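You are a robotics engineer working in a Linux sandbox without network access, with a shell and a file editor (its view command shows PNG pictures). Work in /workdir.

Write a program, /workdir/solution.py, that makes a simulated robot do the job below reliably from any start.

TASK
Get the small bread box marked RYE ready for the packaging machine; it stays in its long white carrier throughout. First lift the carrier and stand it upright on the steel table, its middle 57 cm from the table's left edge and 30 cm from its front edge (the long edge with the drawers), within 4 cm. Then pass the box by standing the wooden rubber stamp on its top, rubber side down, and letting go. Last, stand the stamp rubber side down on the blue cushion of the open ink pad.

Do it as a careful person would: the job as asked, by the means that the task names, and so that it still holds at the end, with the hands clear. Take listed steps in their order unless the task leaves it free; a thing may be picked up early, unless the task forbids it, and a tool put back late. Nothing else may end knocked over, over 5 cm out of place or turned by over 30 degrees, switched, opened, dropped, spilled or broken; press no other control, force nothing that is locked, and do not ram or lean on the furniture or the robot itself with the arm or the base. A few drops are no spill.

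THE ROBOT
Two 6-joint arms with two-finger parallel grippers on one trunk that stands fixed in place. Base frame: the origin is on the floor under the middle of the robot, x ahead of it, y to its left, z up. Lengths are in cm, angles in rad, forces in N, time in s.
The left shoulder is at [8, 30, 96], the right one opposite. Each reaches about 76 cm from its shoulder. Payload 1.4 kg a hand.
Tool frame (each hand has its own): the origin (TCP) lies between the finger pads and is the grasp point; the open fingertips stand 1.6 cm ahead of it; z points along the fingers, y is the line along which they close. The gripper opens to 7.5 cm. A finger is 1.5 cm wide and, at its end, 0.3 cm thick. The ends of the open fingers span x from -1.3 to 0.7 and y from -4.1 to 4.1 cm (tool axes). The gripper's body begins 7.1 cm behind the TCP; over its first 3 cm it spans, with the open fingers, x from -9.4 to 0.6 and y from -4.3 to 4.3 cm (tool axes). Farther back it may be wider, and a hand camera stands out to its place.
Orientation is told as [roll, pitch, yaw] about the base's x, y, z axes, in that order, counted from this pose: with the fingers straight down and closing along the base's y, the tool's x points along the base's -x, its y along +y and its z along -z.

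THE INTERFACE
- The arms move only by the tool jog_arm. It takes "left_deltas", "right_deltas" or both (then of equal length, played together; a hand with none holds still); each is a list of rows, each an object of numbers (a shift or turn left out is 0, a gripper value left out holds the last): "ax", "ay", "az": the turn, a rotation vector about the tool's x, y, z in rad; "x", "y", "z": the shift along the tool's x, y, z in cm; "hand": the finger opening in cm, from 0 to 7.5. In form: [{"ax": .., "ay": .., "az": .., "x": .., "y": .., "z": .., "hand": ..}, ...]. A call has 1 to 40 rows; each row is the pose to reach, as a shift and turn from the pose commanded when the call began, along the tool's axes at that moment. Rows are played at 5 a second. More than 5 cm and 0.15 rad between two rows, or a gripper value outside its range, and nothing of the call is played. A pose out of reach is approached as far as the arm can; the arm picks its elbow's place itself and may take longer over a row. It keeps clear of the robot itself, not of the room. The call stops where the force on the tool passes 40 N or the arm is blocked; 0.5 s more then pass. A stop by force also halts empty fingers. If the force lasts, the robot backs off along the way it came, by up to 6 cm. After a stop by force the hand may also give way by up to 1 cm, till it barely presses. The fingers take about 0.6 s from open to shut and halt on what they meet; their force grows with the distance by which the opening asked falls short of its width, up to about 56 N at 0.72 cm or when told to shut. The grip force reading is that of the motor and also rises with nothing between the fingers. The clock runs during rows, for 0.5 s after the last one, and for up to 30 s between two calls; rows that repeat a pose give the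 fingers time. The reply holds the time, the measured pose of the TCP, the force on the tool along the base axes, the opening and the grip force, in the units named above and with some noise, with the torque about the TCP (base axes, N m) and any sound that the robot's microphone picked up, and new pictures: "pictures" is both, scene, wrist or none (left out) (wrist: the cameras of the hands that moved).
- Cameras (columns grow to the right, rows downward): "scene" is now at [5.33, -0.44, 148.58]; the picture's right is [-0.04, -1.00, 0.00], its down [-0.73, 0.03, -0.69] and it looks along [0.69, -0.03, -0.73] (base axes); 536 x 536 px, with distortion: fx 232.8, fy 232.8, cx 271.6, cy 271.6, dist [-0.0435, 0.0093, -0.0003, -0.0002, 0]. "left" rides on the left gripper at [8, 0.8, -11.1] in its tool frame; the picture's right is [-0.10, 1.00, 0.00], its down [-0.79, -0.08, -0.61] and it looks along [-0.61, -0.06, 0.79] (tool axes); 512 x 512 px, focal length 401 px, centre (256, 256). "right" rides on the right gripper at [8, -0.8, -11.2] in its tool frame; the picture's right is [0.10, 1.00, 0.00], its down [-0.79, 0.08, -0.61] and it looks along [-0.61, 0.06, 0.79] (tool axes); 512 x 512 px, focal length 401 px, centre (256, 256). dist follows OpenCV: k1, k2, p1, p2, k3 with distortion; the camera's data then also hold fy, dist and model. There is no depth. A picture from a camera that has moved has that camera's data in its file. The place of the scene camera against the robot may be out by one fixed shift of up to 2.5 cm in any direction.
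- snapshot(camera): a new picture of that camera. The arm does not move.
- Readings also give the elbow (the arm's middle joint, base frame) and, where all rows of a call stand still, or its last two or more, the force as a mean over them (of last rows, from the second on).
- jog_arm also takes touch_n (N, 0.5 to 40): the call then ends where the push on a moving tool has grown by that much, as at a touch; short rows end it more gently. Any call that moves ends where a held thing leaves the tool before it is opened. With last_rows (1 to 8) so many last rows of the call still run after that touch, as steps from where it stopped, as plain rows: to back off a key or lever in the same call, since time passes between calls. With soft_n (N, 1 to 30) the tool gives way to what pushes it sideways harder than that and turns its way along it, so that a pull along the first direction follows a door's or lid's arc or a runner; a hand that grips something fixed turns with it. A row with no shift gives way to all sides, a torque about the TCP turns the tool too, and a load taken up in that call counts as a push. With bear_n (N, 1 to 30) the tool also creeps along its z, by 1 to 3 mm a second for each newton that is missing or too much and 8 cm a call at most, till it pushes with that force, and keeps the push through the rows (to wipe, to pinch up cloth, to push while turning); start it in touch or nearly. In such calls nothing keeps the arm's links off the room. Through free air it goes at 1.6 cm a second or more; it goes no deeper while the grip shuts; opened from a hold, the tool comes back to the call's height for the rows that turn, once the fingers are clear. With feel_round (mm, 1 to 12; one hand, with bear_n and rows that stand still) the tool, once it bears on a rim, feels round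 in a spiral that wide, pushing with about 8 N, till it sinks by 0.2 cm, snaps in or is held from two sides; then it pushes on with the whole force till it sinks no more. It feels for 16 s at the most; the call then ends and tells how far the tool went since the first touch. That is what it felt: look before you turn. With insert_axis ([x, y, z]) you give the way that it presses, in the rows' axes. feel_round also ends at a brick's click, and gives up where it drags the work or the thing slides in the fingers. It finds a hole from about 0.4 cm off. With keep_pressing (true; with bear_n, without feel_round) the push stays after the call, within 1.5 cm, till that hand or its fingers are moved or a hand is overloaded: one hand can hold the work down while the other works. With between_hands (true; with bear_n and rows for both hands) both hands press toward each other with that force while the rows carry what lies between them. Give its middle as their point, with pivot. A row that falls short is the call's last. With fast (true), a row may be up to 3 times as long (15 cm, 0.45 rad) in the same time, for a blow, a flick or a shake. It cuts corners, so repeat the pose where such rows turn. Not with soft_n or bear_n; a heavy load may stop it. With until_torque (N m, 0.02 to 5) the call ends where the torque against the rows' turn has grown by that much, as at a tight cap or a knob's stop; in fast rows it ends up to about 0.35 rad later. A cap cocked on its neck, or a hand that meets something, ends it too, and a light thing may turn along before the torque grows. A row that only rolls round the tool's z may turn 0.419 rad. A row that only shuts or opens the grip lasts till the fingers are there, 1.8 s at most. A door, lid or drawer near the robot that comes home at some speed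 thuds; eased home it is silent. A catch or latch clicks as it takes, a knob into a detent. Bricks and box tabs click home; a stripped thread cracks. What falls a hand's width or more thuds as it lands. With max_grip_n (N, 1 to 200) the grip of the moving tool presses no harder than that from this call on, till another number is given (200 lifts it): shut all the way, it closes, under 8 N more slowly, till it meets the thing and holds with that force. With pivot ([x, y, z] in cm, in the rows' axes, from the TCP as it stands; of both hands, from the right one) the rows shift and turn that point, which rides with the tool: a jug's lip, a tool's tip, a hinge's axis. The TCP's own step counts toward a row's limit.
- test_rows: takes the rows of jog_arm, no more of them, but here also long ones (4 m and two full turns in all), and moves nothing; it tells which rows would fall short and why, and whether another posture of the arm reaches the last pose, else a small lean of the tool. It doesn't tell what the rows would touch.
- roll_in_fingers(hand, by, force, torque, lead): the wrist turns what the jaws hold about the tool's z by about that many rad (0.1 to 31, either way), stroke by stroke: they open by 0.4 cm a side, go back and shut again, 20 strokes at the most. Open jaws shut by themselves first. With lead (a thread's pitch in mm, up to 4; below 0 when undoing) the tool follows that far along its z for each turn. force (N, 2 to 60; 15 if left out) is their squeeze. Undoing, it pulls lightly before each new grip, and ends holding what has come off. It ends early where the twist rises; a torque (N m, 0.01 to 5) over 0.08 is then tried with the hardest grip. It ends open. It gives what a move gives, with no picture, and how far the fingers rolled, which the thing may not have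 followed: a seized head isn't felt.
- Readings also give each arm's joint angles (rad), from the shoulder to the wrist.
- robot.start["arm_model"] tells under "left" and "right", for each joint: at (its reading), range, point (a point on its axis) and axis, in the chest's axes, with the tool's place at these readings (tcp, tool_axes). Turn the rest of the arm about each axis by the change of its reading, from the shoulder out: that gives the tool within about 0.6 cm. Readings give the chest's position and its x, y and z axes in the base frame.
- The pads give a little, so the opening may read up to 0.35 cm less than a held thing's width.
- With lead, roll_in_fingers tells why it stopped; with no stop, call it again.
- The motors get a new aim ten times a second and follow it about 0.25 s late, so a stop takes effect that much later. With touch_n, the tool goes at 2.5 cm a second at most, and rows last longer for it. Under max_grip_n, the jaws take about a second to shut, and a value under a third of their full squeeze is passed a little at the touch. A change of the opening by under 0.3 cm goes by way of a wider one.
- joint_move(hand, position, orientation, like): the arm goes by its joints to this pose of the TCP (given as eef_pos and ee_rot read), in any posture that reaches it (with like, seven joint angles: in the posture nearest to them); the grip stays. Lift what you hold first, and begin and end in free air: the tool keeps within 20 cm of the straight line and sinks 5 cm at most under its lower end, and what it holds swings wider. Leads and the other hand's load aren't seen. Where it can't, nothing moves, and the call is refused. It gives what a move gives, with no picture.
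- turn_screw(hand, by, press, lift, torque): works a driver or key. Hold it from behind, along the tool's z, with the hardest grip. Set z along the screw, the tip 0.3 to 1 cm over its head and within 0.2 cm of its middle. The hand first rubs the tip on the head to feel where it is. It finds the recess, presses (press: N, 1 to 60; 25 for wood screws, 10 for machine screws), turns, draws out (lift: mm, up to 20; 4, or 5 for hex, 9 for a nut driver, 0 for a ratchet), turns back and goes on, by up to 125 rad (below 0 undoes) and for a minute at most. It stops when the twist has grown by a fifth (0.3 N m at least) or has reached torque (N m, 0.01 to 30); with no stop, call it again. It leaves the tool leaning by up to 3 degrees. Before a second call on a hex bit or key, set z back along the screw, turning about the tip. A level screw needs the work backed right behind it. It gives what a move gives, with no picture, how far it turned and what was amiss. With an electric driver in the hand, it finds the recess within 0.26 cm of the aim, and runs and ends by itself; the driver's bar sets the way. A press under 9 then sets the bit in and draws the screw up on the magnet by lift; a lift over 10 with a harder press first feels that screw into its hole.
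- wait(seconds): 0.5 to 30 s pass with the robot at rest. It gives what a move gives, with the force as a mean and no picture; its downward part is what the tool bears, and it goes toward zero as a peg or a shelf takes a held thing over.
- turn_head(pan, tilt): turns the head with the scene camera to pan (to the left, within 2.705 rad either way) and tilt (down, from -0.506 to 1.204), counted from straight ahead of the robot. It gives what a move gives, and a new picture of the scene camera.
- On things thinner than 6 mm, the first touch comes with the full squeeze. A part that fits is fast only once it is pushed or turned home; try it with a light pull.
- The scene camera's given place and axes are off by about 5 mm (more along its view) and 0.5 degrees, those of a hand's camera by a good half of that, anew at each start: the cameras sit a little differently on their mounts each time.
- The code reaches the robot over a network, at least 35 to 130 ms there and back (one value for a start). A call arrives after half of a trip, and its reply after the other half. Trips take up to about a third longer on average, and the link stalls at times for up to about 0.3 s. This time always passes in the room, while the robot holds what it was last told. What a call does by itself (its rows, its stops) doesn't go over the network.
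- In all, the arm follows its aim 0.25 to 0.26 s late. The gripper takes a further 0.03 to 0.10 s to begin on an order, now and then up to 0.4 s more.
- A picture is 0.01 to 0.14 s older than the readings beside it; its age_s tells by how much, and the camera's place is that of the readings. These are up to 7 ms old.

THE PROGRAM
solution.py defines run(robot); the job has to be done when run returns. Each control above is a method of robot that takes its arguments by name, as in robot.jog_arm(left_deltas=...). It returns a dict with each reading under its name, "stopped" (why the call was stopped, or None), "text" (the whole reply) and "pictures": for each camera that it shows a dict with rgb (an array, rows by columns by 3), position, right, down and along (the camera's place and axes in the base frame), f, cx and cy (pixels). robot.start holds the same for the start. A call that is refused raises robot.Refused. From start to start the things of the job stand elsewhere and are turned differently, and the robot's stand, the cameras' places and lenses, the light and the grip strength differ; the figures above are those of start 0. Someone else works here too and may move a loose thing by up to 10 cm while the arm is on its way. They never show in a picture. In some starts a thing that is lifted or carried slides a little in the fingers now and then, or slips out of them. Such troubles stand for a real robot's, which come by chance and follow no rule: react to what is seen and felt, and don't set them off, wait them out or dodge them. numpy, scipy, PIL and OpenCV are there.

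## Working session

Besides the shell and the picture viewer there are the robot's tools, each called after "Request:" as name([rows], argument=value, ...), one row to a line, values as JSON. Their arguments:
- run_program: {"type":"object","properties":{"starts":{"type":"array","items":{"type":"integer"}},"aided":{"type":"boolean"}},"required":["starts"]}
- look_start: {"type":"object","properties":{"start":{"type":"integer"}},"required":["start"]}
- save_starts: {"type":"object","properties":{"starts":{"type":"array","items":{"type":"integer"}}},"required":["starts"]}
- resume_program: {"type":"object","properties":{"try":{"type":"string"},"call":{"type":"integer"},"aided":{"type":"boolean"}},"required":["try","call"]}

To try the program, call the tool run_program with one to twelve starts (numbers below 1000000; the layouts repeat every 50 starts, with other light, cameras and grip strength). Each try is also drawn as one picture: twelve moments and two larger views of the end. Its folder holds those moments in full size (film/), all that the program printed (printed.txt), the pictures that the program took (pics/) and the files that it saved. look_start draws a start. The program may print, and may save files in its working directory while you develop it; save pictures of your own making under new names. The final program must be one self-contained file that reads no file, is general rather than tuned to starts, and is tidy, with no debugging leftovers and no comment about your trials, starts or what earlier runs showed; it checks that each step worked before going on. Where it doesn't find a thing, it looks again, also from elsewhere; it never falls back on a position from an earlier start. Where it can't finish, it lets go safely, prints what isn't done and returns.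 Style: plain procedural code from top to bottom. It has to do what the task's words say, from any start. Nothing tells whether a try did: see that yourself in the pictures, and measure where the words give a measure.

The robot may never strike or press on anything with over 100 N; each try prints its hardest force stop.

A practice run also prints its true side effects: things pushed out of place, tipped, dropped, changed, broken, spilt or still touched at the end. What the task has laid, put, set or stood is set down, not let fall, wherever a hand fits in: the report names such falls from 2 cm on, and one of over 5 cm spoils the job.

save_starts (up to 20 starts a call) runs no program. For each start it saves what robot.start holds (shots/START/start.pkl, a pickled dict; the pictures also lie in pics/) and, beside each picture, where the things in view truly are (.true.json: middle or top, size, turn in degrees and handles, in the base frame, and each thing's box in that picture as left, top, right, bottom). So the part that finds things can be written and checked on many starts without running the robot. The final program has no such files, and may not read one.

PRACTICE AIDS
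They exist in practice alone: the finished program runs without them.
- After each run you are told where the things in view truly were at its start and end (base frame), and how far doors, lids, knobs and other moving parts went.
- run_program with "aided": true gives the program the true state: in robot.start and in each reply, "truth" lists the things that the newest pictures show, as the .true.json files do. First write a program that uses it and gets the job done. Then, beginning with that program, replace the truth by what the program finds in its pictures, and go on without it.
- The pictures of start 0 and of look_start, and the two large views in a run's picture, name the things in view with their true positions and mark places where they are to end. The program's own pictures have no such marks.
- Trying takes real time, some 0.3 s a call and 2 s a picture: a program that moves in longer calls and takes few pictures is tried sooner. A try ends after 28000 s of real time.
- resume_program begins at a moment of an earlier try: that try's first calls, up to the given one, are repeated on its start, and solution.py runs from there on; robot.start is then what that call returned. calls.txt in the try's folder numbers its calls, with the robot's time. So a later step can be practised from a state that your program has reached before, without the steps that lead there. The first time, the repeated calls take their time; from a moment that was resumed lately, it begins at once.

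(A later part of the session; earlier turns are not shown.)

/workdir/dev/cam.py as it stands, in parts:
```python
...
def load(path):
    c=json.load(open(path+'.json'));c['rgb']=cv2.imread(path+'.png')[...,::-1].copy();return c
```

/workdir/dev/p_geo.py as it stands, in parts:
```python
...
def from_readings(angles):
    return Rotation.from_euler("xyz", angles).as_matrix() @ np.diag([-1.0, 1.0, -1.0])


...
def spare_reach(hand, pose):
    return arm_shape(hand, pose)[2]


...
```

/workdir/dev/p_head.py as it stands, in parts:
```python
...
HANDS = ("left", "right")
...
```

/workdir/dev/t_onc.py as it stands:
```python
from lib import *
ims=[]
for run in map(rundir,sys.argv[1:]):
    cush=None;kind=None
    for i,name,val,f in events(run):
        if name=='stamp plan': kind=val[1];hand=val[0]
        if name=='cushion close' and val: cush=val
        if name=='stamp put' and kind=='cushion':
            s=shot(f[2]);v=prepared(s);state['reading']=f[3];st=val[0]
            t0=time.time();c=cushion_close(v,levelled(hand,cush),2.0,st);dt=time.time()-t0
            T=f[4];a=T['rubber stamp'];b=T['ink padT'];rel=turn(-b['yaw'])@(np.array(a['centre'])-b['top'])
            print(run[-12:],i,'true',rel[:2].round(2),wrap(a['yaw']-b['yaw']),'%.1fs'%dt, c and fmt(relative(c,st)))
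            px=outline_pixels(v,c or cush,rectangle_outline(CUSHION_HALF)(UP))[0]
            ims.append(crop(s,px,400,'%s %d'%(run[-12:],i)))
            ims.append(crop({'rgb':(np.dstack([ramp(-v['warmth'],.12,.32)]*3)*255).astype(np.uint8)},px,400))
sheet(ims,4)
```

```bash
cd /workdir; cut -c1-170 runs/010_start1/log.txt | head -150
```

```text
      = walled loaf carrier [58.2, -15.1, 92.9] y0.0 t0
      = rubber stamp [55.0, 20.2, 89.9] y-166.0 t0
      = ink padT [72.4, 24.5, 87.4] y176.0 tNone
#1 l [39.7, 30.1, 96.9] dip 89 hd 0 q 1.34 Fz -3 w 7.51 t 1
#1 r [39.7, -29.8, 96.8] dip 89 hd 1 q 1.34 Fz -2 w 7.51 t 1
#2 l [39.6, 29.9, 110.1] dip 35 hd -0 q 1.90 Fz 4 w 7.51 t 4
#2 r [39.5, -29.8, 110.0] dip 35 hd -0 q 1.91 Fz 1 w 7.51 t 4
#3 l [27.9, 47.9, 109.9] dip 35 hd 25 q 1.99 Fz -0 w 7.51 t 6
#3 r [28.1, -48.0, 110.0] dip 35 hd -25 q 2.00 Fz -2 w 7.51 t 6
#4 turn_head [0.08, 0.87]
>> survey {carrier: <58.4 -15.0 86.0 y0 t0>, lid: <58.8 -14.5 97.5 y-2 t0>, cushion: <72.2 24.4 87.4 y-2 t0>, boxes: (<86.3 26.2 86.0 y-1 t0>, <91.7 -50.7 86.0 y7 t0>), s
>> carry plan (<78.3 -13.4 86.0 y8 t0>, {left: <-3.0 19.0 11.7 y180 t105>, right: <-1.9 -18.6 12.2 y180 t100>})
#5 l [45.2, -2.0, 102.3] dip 37 hd 0 q 1.35 Fz -2 w 7.51 t 18
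#5 r [45.1, -27.9, 101.8] dip 38 hd 0 q 2.06 Fz -2 w 7.51 t 18
#6 snapshot ['scene']
#7 snapshot ['left']
#8 snapshot ['right']
>> carrier by hands {left: <57.9 -15.0 86.3 y-0 t0>, right: <58.3 -14.7 86.4 y3 t0>}
#9 l [54.7, 4.2, 101.0] dip 16 hd -0 q 1.77 Fz -0 w 7.51 t 22
#9 r [56.8, -33.6, 101.6] dip 11 hd 3 q 2.15 Fz 2 w 7.51 t 22
      = bread block [90.0, -50.0, 91.9] yNone tNone
      = small white bread box [85.7, 26.0, 91.5] y-92.0 t0
#10 l [55.0, 3.9, 98.1] dip 15 hd -0 q 1.83 Fz 2 w 7.51 t 23
#10 r [57.3, -33.5, 98.5] dip 10 hd 3 q 2.20 Fz 2 w 7.51 t 23
#11 l [55.0, 3.8, 98.1] dip 14 hd -0 q 1.84 Fz 1 w 0.78 t 25
#11 r [57.4, -33.8, 98.5] dip 9 hd 2 q 2.20 Fz 2 w 0.84 t 25
      = walled loaf carrier [58.2, -15.2, 92.9] y0.0 t0
#12 l [55.1, 3.6, 99.5] dip 14 hd -0 q 1.80 Fz -9 w 0.78 t 27
#12 r [57.4, -34.0, 99.8] dip 9 hd 1 q 2.18 Fz -9 w 0.81 t 27
      = walled loaf carrier [58.2, -15.4, 93.9] y0.0 t0
>> carry None
#13 l [55.1, 3.6, 101.4] dip 14 hd -0 q 1.76 Fz -9 w 0.78 t 28
#13 r [57.3, -34.1, 101.7] dip 10 hd 1 q 2.14 Fz -9 w 0.78 t 28
      = walled loaf carrier [58.1, -15.5, 95.8] y0.0 t1
>> carry None
#14 l [59.1, 3.9, 103.0] dip 13 hd 2 q 1.56 Fz -5 w 0.78 t 30
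#14 r [62.8, -33.6, 103.4] dip 8 hd 3 q 1.88 Fz -6 w 0.78 t 30
      = walled loaf carrier [63.0, -15.1, 97.5] y2.0 t1
>> carry None
#15 l [63.3, 4.2, 102.5] dip 13 hd 4 q 1.34 Fz -8 w 0.78 t 31
#15 r [68.6, -33.2, 102.9] dip 8 hd 5 q 1.58 Fz -6 w 0.78 t 31
      = walled loaf carrier [68.0, -14.6, 97.0] y5.0 t1
>> carry None
#16 l [67.7, 4.3, 102.4] dip 13 hd 6 q 1.04 Fz -7 w 0.78 t 32
#16 r [74.3, -32.8, 102.8] dip 8 hd 7 q 1.21 Fz -7 w 0.78 t 32
      = walled loaf carrier [73.1, -14.3, 96.8] y7.0 t1
>> carry None
#17 l [71.8, 4.7, 102.0] dip 13 hd 8 q 0.56 Fz -7 w 0.78 t 34
#17 r [79.7, -32.2, 102.2] dip 8 hd 9 q 0.60 Fz -8 w 0.78 t 34
      = walled loaf carrier [77.8, -13.8, 96.2] y8.0 t1
>> carry None
#18 l [72.0, 4.6, 100.5] dip 13 hd 8 q 0.59 Fz -2 w 0.78 t 35
#18 r [80.0, -32.3, 101.0] dip 8 hd 9 q 0.61 Fz -3 w 0.78 t 35
      = walled loaf carrier [78.0, -13.9, 94.8] y9.0 t1
>> carry None
#19 l [72.0, 4.4, 98.2] dip 12 hd 8 q 0.73 Fz -0 w 0.78 t 38
#19 r [80.0, -32.3, 98.8] dip 8 hd 9 q 0.72 Fz 3 w 0.78 t 38
      = walled loaf carrier [78.0, -13.9, 92.9] y9.0 t0
#20 l [71.9, 4.4, 98.3] dip 12 hd 8 q 0.73 Fz 1 w 0.78 t 39
#20 r [80.0, -32.2, 98.9] dip 8 hd 9 q 0.72 Fz 1 w 0.78 t 39
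#21 l [71.9, 4.4, 98.2] dip 12 hd 8 q 0.73 Fz -1 w 7.48 t 41
#21 r [80.0, -32.3, 98.9] dip 8 hd 9 q 0.72 Fz 0 w 7.45 t 41
      = walled loaf carrier [78.1, -13.9, 92.9] y9.0 t0
#22 l [60.4, 2.7, 104.5] dip 13 hd 8 q 1.32 Fz 1 w 7.48 t 43
#22 r [68.5, -34.0, 105.2] dip 9 hd 8 q 1.51 Fz 1 w 7.45 t 43
#23 l [28.1, 48.1, 110.0] dip 35 hd 25 q 1.99 Fz -4 w 7.48 t 47
#23 r [28.2, -48.1, 109.6] dip 36 hd -25 q 1.99 Fz -0 w 7.45 t 47
#24 turn_head [0.08, 0.87]
>> survey {carrier: <78.3 -13.8 86.0 y9 t0>, lid: <78.9 -13.4 97.5 y9 t0>, cushion: <72.2 24.4 87.4 y-1 t0>, boxes: (<85.6 26.0 86.0 y-0 t0>, <90.8 -50.3 86.0 y-58 t0>), 
>> stamp plan (right, lid, [76.26, -13.99, 97.5], 9, 30, 10, 25.39)
#25 r [61.6, -16.9, 101.9] dip 36 hd 10 q 1.25 Fz -3 w 7.45 t 56
#26 snapshot ['right']
>> carrier close <79.4 -14.0 87.3 y11 t4>
#27 r [45.7, 15.1, 98.6] dip 40 hd 30 q 0.97 Fz -4 w 7.45 t 59
#28 snapshot ['right']
>> stamp first (<56.6 21.2 87.3 y17 t3>, 0.85)
#29 r [53.2, 19.9, 94.5] dip 9 hd 30 q 1.28 Fz 1 w 7.45 t 63
#30 snapshot ['right']
>> stamp near (<56.1 20.5 87.8 y14 t3>, 0.83)
#31 r [56.3, 20.9, 94.0] dip 8 hd 30 q 1.04 Fz 2 w 7.45 t 65
#32 snapshot ['right']
>> stamp near (<56.0 20.4 87.7 y14 t4>, 0.81)
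#33 r [56.3, 21.0, 94.0] dip 8 hd 30 q 1.04 Fz 1 w 2.70 t 68
      = rubber stamp [55.1, 20.0, 89.9] y-167.0 t2
#34 r [56.3, 20.8, 94.2] dip 11 hd 30 q 1.00 Fz -3 w 2.70 t 69
      = rubber stamp [54.9, 19.8, 90.0] y-167.0 t2
#35 snapshot ['right']
>> stamp held (<55.7 20.0 88.0 y14 t2>, 0.75)
#36 r [76.6, -12.4, 106.8] dip 9 hd 10 q 0.36 Fz -2 w 2.67 t 75
   TEXT right hand out of reach, approached as far as the arm can: row 18 (row 18: the arm is stretched; short by 1.1 cm and 0.017 rad)
      = walled loaf carrier [78.6, -13.8, 92.9] y7.0 t0
      = rubber stamp [74.9, -12.7, 103.1] y174.0 t3
#37 snapshot ['right']
      = rubber stamp [74.9, -12.7, 103.3] y174.0 t3
>> stamp held (<75.8 -12.9 100.9 y-6 t1>, 0.78)
#38 r [76.7, -12.4, 107.3] dip 9 hd 10 q 0.31 Fz -0 w 2.67 t 76
   TEXT right hand out of reach, approached as far as the arm can: row 1 (row 1: the arm is stretched; short by 0.6 cm and 0.0 rad)
      = rubber stamp [74.9, -12.7, 103.5] y174.0 t3
#39 r [77.1, -12.5, 106.1] dip 9 hd 10 q 0.32 Fz -0 w 2.67 t 77
      = rubber stamp [75.3, -12.7, 102.4] y174.0 t3
#40 r [77.5, -12.7, 105.3] dip 8 hd 10 q 0.46 Fz 1 w 2.70 t 78
      = rubber stamp [76.0, -12.9, 101.5] y174.0 t3
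#41 r [77.4, -12.8, 105.2] dip 7 hd 10 q 0.58 Fz 4 w 2.70 t 79
      = rubber stamp [76.0, -12.9, 101.4] y174.0 t3
>> lowered None
#42 r [77.4, -12.7, 105.4] dip 7 hd 10 q 0.59 Fz -2 w 2.70 t 80
      = rubber stamp [76.0, -12.9, 101.6] y174.0 t4
#43 r [77.4, -12.7, 105.4] dip 7 hd 10 q 0.58 Fz 0 w 7.45 t 82
      = rubber stamp [76.0, -12.7, 101.4] y174.0 t0
#44 r [69.8, -14.3, 106.8] dip 28 hd 10 q 0.38 Fz -4 w 7.45 t 84
#45 snapshot ['right']
>> stamp put (<77.6 -12.7 99.6 y-4 t6>, 0.81)
#46 r [69.7, -14.4, 107.6] dip 27 hd 10 q 0.33 Fz -0 w 7.45 t 86
   TEXT right hand out of reach, approached as far as the arm can: row 1 (row 1: the arm is stretched; short by 3.0 cm and 0.0 rad)
#47 r [69.7, -14.4, 107.7] dip 27 hd 10 q 0.33 Fz -1 w 7.45 t 86
#48 turn_head [0.08, 0.87]
>> survey {carrier: <78.9 -13.7 86.0 y7 t0>, lid: <79.3 -12.6 97.5 y2 t0>, cushion: <72.2 24.5 87.4 y-2 t0>, boxes: (<85.6 26.0 86.0 y-0 t0>)}
>> stamp plan (right, table, [56.87, 12.79, 86.0], 9, 10, 20, 14.62)
#49 r [69.6, -14.0, 107.6] dip 27 hd 10 q 0.28 Fz 1 w 7.45 t 92
   TEXT right hand out of reach, approached as far as the arm can: row 1 (row 1: the arm is stretched; short by 3.0 cm and 0.035 rad)
#50 snapshot ['right']
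>> stamp first (<77.6 -12.8 98.9 y177 t5>, 0.81)
#51 r [73.8, -12.8, 105.2] dip 9 hd 10 q 0.96 Fz 0 w 7.45 t 95
#52 snapshot ['right']
>> stamp near (<76.7 -13.2 98.9 y-4 t4>, 0.81)
#53 r [77.3, -12.3, 104.9] dip 9 hd 10 q 0.46 Fz -3 w 7.45 t 97
#54 r [77.4, -12.6, 103.5] dip 10 hd 10 q 0.49 Fz 0 w 7.45 t 98
#55 r [77.1, -12.7, 105.4] dip 9 hd 10 q 0.44 Fz -2 w 7.45 t 98
#56 r [77.2, -12.6, 104.6] dip 10 hd 10 q 0.45 Fz 1 w 7.45 t 99
#57 snapshot ['right']
>> stamp near (<77.6 -13.0 99.3 y-7 t5>, 0.64)
#58 r [77.3, -12.6, 106.0] dip 9 hd 10 q 0.32 Fz 1 w 7.45 t 101
   TEXT right hand out of reach, approached as far as the arm can: row 1 (row 1: the arm is stretched; short by 0.4 cm and 0.0 rad)
#59 r [77.5, -12.6, 105.4] dip 9 hd 10 q 0.31 Fz 1 w 7.45 t 101
#60 snapshot ['right']
>> stamp near (<77.6 -13.1 99.2 y-8 t4>, 0.73)
#61 r [77.5, -12.6, 104.8] dip 10 hd 10 q 0.29 Fz 1 w 2.81 t 105
      = rubber stamp [76.0, -12.9, 101.5] y174.0 t2
#62 r [77.5, -12.6, 104.8] dip 10 hd 10 q 0.31 Fz -0 w 2.81 t 106
   TEXT right hand out of reach, approached as far as the arm can: row 1 (row 1: the arm is stretched; short by 0.8 cm and 0.0 rad)
      = rubber stamp [76.1, -12.9, 101.5] y174.0 t2
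#63 snapshot ['right']
>> stamp held (<77.6 -13.0 99.3 y-6 t5>, 0.60)
#64 r [77.4, -12.4, 104.1] dip 11 hd 10 q 0.27 Fz -1 w 2.81 t 107
   TEXT right hand out of reach, approached as far as the arm can: row 1 (row 1: the arm is stretched; short by 0.8 cm and 0.0 rad)
      = rubber stamp [75.9, -12.9, 101.5] y174.0 t2
#65 snapshot ['right']
>> stamp held (<77.7 -12.7 98.7 y-9 t4>, 0.65)
#66 r [77.0, -12.5, 104.8] dip 9 hd 10 q 0.53 Fz 3 w 2.81 t 108
      = rubber stamp [75.9, -12.9, 101.4] y174.0 t2
```

View /workdir/runs/010_start1/film.png

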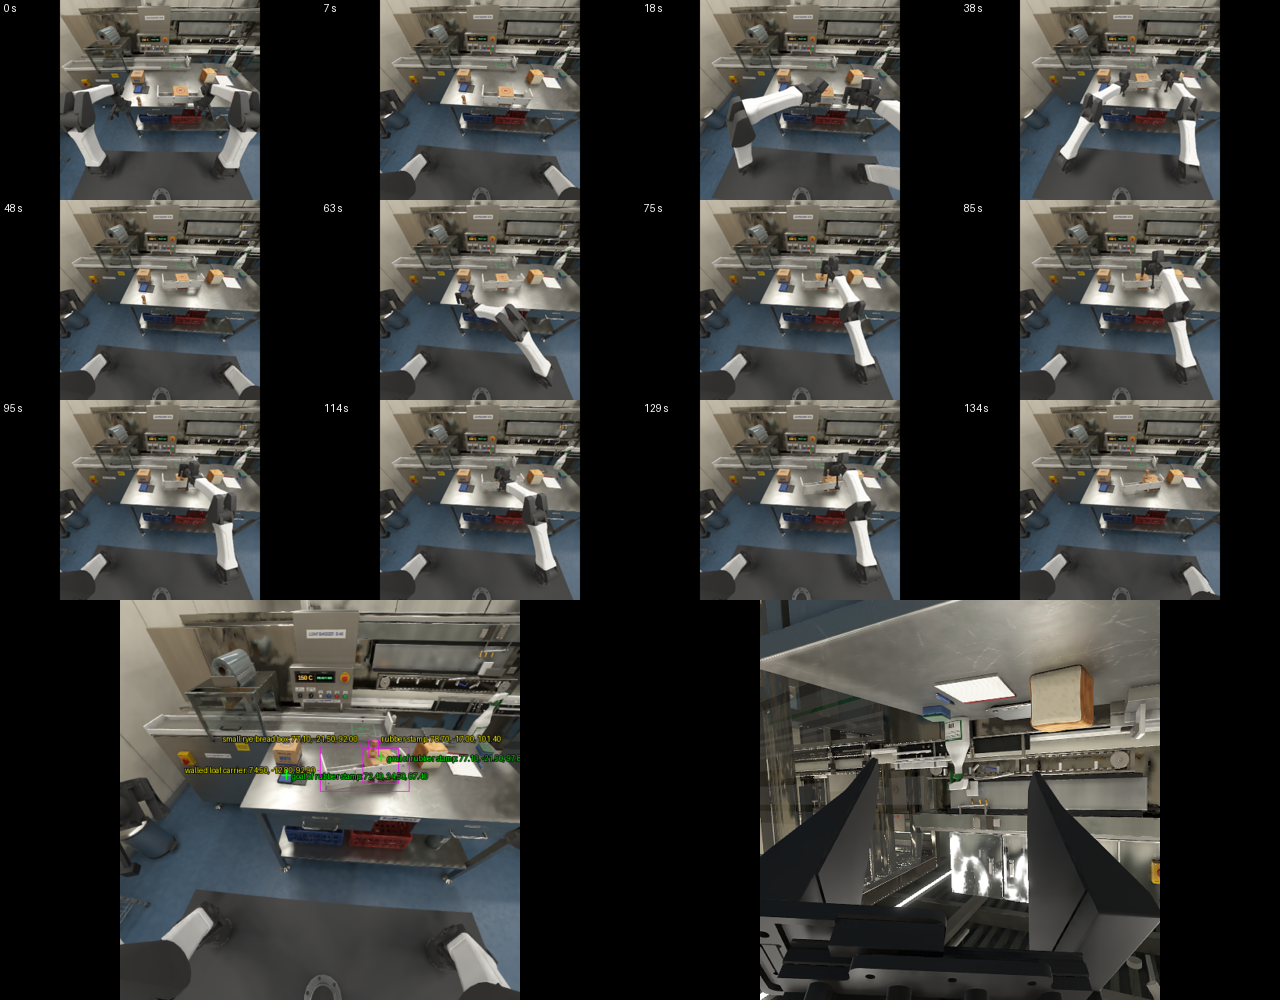

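```bash
cd /workdir; cut -c1-150 runs/010_start1/log.txt | tail -n +151 | grep -v snapshot | head -30; cat > dev/brief.sh <<'E'
for d in "$@"; do echo "== $d"; grep -E "TEXT|stamp plan|on cushion|None|LIES|Error|= ink|= small white|= bread" $d/log.txt | grep -vE "carry None|lowered None|= bread block .* yNone|tNone" | cut -c1-150; done
E
bash dev/brief.sh runs/010_start[02456]
```

```text
#67 r [76.2, -11.6, 104.8] dip 8 hd 9 q 0.71 Fz 2 w 2.81 t 110
      = rubber stamp [75.2, -12.1, 101.5] y173.0 t3
#68 r [74.9, -9.4, 104.3] dip 7 hd 9 q 0.85 Fz 2 w 3.04 t 111
      = walled loaf carrier [78.4, -13.8, 92.9] y7.0 t0
      = rubber stamp [74.9, -10.1, 101.6] y178.0 t5
#69 r [74.3, -9.2, 104.4] dip 5 hd 8 q 0.95 Fz 1 w 2.87 t 112
      = walled loaf carrier [78.1, -13.7, 92.9] y8.0 t0
      = rubber stamp [74.4, -10.0, 101.7] y176.0 t6
#70 r [73.3, -7.3, 104.3] dip 4 hd 8 q 1.01 Fz 2 w 2.87 t 114
      = walled loaf carrier [77.3, -13.4, 92.9] y9.0 t0
      = rubber stamp [73.5, -8.1, 101.7] y176.0 t7
#71 r [71.3, -4.0, 102.8] dip 5 hd 10 q 1.08 Fz 2 w 2.87 t 115
      = walled loaf carrier [76.2, -13.0, 92.9] y11.0 t0
      = rubber stamp [71.4, -4.6, 100.1] y178.0 t6
#72 r [69.9, -2.6, 100.1] dip 8 hd 10 q 1.15 Fz 1 w 2.87 t 117
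      = walled loaf carrier [75.3, -13.0, 92.9] y13.0 t0
      = rubber stamp [70.0, -3.3, 97.4] y179.0 t5
#73 r [69.0, -1.4, 99.1] dip 8 hd 9 q 1.19 Fz 2 w 2.87 t 118
      = walled loaf carrier [74.9, -13.0, 92.9] y14.0 t0
      = rubber stamp [69.1, -2.1, 96.5] y178.0 t6
#74 r [68.1, 0.3, 99.2] dip 6 hd 9 q 1.21 Fz 2 w 2.87 t 119
      = walled loaf carrier [74.7, -12.9, 92.9] y15.0 t0
      = rubber stamp [68.3, -0.4, 96.6] y177.0 t6
#75 r [67.4, 1.4, 99.3] dip 4 hd 8 q 1.23 Fz 3 w 2.87 t 121
      = walled loaf carrier [74.5, -12.8, 92.9] y15.0 t0
      = rubber stamp [67.7, 0.6, 96.7] y176.0 t7
>> lowered None
#76 r [79.0, -16.5, 104.4] dip 7 hd 2 q 0.30 Fz 0 w 2.87 t 125
   TEXT right hand out of reach, approached as far as the arm can: row 18 (row 18: the arm is stretched; short by 0.8 cm and 0.0 rad)
      = rubber stamp [78.6, -16.9, 101.7] y171.0 t5
== runs/010_start0
      = small white bread box [82.0, 25.7, 91.5] y-92.0 t0
>> stamp plan (right, lid, [70.13, -23.1, 97.5], 30, 40, 10, 15.14)
>> stamp plan (right, lid, [71.42, -22.96, 97.5], 22, 20, 0, 14.64)
>> stamp plan (right, table, [49.23, -5.52, 86.0], 22, 0, 30, 8.76)
>> stamp plan (left, cushion, [68.49, 26.57, 87.4], 35, -50, 10, 3.74)
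>> on cushion ([0.14, -0.42, -0.11], 3.93, -0.28, [-1.67, -0.88])
== runs/010_start2
      = small white bread box [78.5, 26.0, 91.5] y-92.0 t0
>> stamp plan (right, lid, [70.55, -13.91, 97.5], 22, 50, 20, 14.11)
>> stamp plan (right, table, [47.48, -5.46, 86.0], 22, 10, 30, 8.42)
>> stamp plan (left, cushion, [62.96, 22.79, 87.4], 35, -40, 0, 3.38)
>> on cushion ([-0.04, -0.86, -0.16], -0.96, -0.41, [-1.83, -0.59])
== runs/010_start4
      = small white bread box [77.0, 36.9, 91.5] y-92.0 t0
>> stamp plan (right, lid, [66.46, -10.03, 97.5], 22, 40, 0, 15.17)
>> stamp plan (right, table, [43.2, 18.97, 86.0], 26, 20, 30, 9.29)
>> stamp plan (left, cushion, [73.04, 23.15, 87.4], 26, 10, -20, 4.63)
>> on cushion ([0.69, 0.33, -0.02], 1.93, -0.04, [-1.18, -1.07])
== runs/010_start5
      = small white bread box [82.0, 24.9, 91.5] y-92.0 t0
>> stamp plan (right, lid, [69.6, -23.84, 97.5], 26, 30, 20, 13.65)
>> stamp plan (right, table, [47.21, -14.86, 86.0], 26, -10, 30, 8.32)
>> stamp plan (left, cushion, [66.98, 11.34, 87.4], 35, -70, 0, 4.00)
>> on cushion ([-0.07, -0.02, -0.11], -0.42, -0.28, [-1.82, -1.46])
== runs/010_start6
      = small white bread box [77.0, 42.4, 91.5] y-92.0 t0
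>> stamp plan (left, lid, [64.95, -2.62, 97.5], 22, 20, -30, 15.47)
>> stamp plan (left, cushion, [62.26, 39.6, 87.4], 22, -30, 10, 7.61)
>> on cushion ([-0.31, -0.52, -0.08], -1.92, -0.19, [-1.55, -0.88])
```

```bash
cd /workdir/dev; cat > t_reach.py <<'E'
from lib import *
import re
for run in sorted(glob.glob('../runs/010*')):
    L=pickle.load(open(run+'/log.pkl','rb'))
    for i,(name,r,pics,aim) in enumerate(L):
        if name=='jog_arm':
            for h in HANDS:
                if r[h+'_joint angles'][3]<0.5 and run.endswith('1') and i<66:
                    p=(np.array(r[h+'_eef_pos']),from_readings(r[h+'_ee_rot']))
                    print(i,h,r[h+'_joint angles'][3],round(spare_reach(h,p),2),end=' | ')
print(L[0][1]['arm_model']['right'] if 0 else [j['range'] for j in L[0][1]['arm_model']['right']['joints']] if 'joints' in L[0][1]['arm_model']['right'] else L[0][1]['arm_model']['right'])
L=pickle.load(open('../runs/010_start1/log.pkl','rb'));print(L[46][1]['text'][-600:])
E
python3 t_reach.py; python3 t_onc.py 9 ../runs/010_start[02456]
```

```text
36 right 0.361 0.07 | 38 right 0.314 -0.01 | 39 right 0.323 0.01 | 40 right 0.464 0.26 | 44 right 0.382 0.09 | 46 right 0.325 -0.01 | 47 right 0.325 -0.01 | 49 right 0.284 -0.01 | 53 right 0.463 0.27 | 54 right 0.494 0.38 | 55 right 0.436 0.17 | 56 right 0.454 0.25 | 58 right 0.318 -0.02 | 59 right 0.311 -0.03 | 61 right 0.29 -0.05 | 62 right 0.307 -0.04 | 64 right 0.271 -0.05 | {'at': [-0.00454, 0.466, 0.0, 1.62822, 1.04336, 1.57865, -0.00593], 'range': [[-2.58309, 3.01942], [-1.53589, 2.05949], [0.0, 0.0], [0.03491, 3.05433], [-1.53589, 1.53589], [0.03491, 3.10669], [-2.05949, 2.05949]], 'point': [[6.0, -30.0, -4.09], [8.0, -30.01, 0.0], [8.0, -30.01, 0.0], [19.86, -30.06, 23.58], [44.08, -30.17, 16.53], [48.06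, -30.19, 9.15], [44.12, -30.2, 5.61]], 'axis': [[0.0, 0.0, 1.0], [0.0046, 1.0, 0.0], [0.0, 0.0, 0.0], [0.0046, 1.0, 0.0], [0.0046, 1.0, 0.0], [-1.0, 0.0046, -0.004], [0.004, -0.0079, -1.0]], 'slides': [False, False, False, False, False, False, False], 'tcp': [39.78, -30.31, -7.51], 'tool_axes': [[-1.0, -0.0013, -0.004], [-0.0013, 1.0, -0.0079], [0.004, -0.0079, -1.0]]}
 [69.66, -14.35, 107.65]
right_ee_rot: [-0.007, -1.096, 0.185]
right_force: [-2.7, -2.1, -0.2]
right_ft_torque: [0.0, -0.03, 0.0]
right_gripper_width: 7.45
right_gripper_force: 0.1
right_joint angles: [0.257, 0.99, 0.0, 0.325, 0.733, 1.641, 0.033]
right_elbow: [29.31, -23.9, 110.5]
right hand out of reach, approached as far as the arm can: row 1 (row 1: the arm is stretched; short by 3.0 cm and 0.0 rad)
right joints allow a turn about the tool's z of: [1.92, -2.094]
chest position: [0.01, 0.01, 96.02]
chest axes: [[1.0, 0.0, 0.0], [0.0, 1.0, 0.0], [0.0, 0.0, 1.0]]
head pan, tilt: [0.08, 0.867]
s/009_start3 95 true [-0.07  0.31] 1.0 1.3s <-0.28 -0.87 -0.24 y1 t1>
s/009_start3 133 true [-0.2   0.02] -1.0 0.7s <-0.32 -1.07 -0.25 y-4 t2>
s/010_start0 124 true [-0.21  0.57] -1.0 0.8s <0.33 -0.93 -0.27 y4 t4>
s/010_start2 97 true [-0.77 -0.12] -3.0 0.6s <0.62 -1.49 -0.41 y-1 t2>
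s/010_start4 103 true [ 1.22 -0.88] -2.0 0.8s <0.93 0.02 -0.31 y0 t4>
s/010_start5 92 true [-0.31  0.63] -1.0 0.7s <0.08 -0.54 -0.27 y-1 t0>
s/010_start6 68 true [-0.3   0.11] -2.0 0.7s <-0.27 -0.96 -0.20 y-2 t1>
```

```bash
cd /workdir; cut -c1-150 runs/010_start0/log.txt | grep -v snapshot | awk '/stamp plan/{n++} n==1||n==2&&c++<6' | head -70; for k in 0 2 4 5 6; do echo "start $k: $(grep -c 'carry plan' runs/010_start$k/log.txt) carries"; done
```

```text
>> stamp plan (right, lid, [70.13, -23.1, 97.5], 30, 40, 10, 15.14)
#25 r [54.9, -26.0, 101.6] dip 37 hd 10 q 1.69 Fz 0 w 7.49 t 57
>> carrier close <69.4 -22.6 86.9 y7 t1>
#27 r [45.6, 4.8, 98.3] dip 39 hd 40 q 1.57 Fz -2 w 7.49 t 60
>> stamp first (<51.5 12.5 86.8 y40 t2>, 0.80)
#29 r [48.7, 9.9, 93.6] dip 30 hd 40 q 1.59 Fz -1 w 7.49 t 63
>> stamp near (<51.8 12.4 86.8 y38 t4>, 0.86)
#31 r [51.7, 12.4, 92.9] dip 29 hd 40 q 1.38 Fz 0 w 7.49 t 65
#32 r [51.7, 12.5, 92.4] dip 30 hd 40 q 1.38 Fz -1 w 7.49 t 66
>> stamp near (<51.8 12.1 86.8 y38 t3>, 0.82)
#34 r [51.9, 12.3, 92.4] dip 30 hd 40 q 1.38 Fz 1 w 7.49 t 67
>> stamp near (<51.9 12.0 86.8 y38 t3>, 0.83)
#36 r [52.0, 12.1, 92.4] dip 30 hd 40 q 1.38 Fz 1 w 2.88 t 71
      = rubber stamp [51.4, 11.7, 89.9] y-143.0 t1
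#37 r [51.8, 11.9, 93.4] dip 32 hd 40 q 1.33 Fz -2 w 2.88 t 72
      = rubber stamp [51.1, 11.4, 90.8] y-143.0 t3
>> stamp held (<52.0 12.0 87.8 y38 t2>, 0.80)
#39 r [66.6, -22.6, 106.9] dip 30 hd 10 q 0.94 Fz -6 w 2.88 t 77
      = rubber stamp [66.0, -22.4, 104.6] y-174.0 t0
>> stamp held (<66.8 -22.6 101.3 y8 t1>, 0.75)
#41 r [66.7, -22.6, 106.8] dip 30 hd 10 q 0.95 Fz 2 w 2.88 t 78
      = rubber stamp [66.1, -22.4, 104.5] y-174.0 t0
#42 r [66.8, -22.5, 105.5] dip 30 hd 10 q 0.99 Fz 1 w 2.88 t 79
      = rubber stamp [66.2, -22.4, 103.2] y-174.0 t1
#43 r [66.9, -22.5, 104.3] dip 30 hd 10 q 1.03 Fz 2 w 2.88 t 80
      = rubber stamp [66.3, -22.4, 102.0] y-174.0 t1
#44 r [67.3, -22.4, 103.7] dip 29 hd 10 q 1.07 Fz 4 w 2.88 t 81
      = rubber stamp [66.8, -22.3, 101.4] y-174.0 t1
#45 r [67.3, -22.4, 103.7] dip 28 hd 10 q 1.13 Fz 6 w 2.88 t 82
      = rubber stamp [66.8, -22.3, 101.4] y-174.0 t2
>> lowered None
#46 r [67.4, -22.3, 103.8] dip 27 hd 10 q 1.13 Fz 0 w 2.88 t 83
      = rubber stamp [66.9, -22.3, 101.5] y-174.0 t2
#47 r [67.3, -22.4, 103.6] dip 28 hd 10 q 1.14 Fz 2 w 7.46 t 84
      = rubber stamp [67.0, -22.3, 101.4] y-174.0 t0
#48 r [59.5, -23.6, 104.9] dip 30 hd 10 q 1.51 Fz 1 w 7.46 t 86
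>> stamp put (<65.9 -22.6 98.3 y97 t3>, 0.65)
>> stamp plan (right, lid, [71.42, -22.96, 97.5], 22, 20, 0, 14.64)
#50 r [56.6, -23.0, 101.2] dip 37 hd 0 q 1.60 Fz 2 w 7.46 t 89
>> carrier close <69.4 -22.7 86.8 y6 t1>
#52 r [58.1, -26.9, 109.8] dip 40 hd 20 q 0.98 Fz -7 w 7.46 t 90
>> stamp first (<67.4 -22.1 98.2 y9 t2>, 0.84)
#54 r [63.8, -23.4, 104.7] dip 22 hd 20 q 1.46 Fz -4 w 7.46 t 93
start 0: 1 carries
start 2: 1 carries
start 4: 1 carries
start 5: 1 carries
start 6: 1 carries
```

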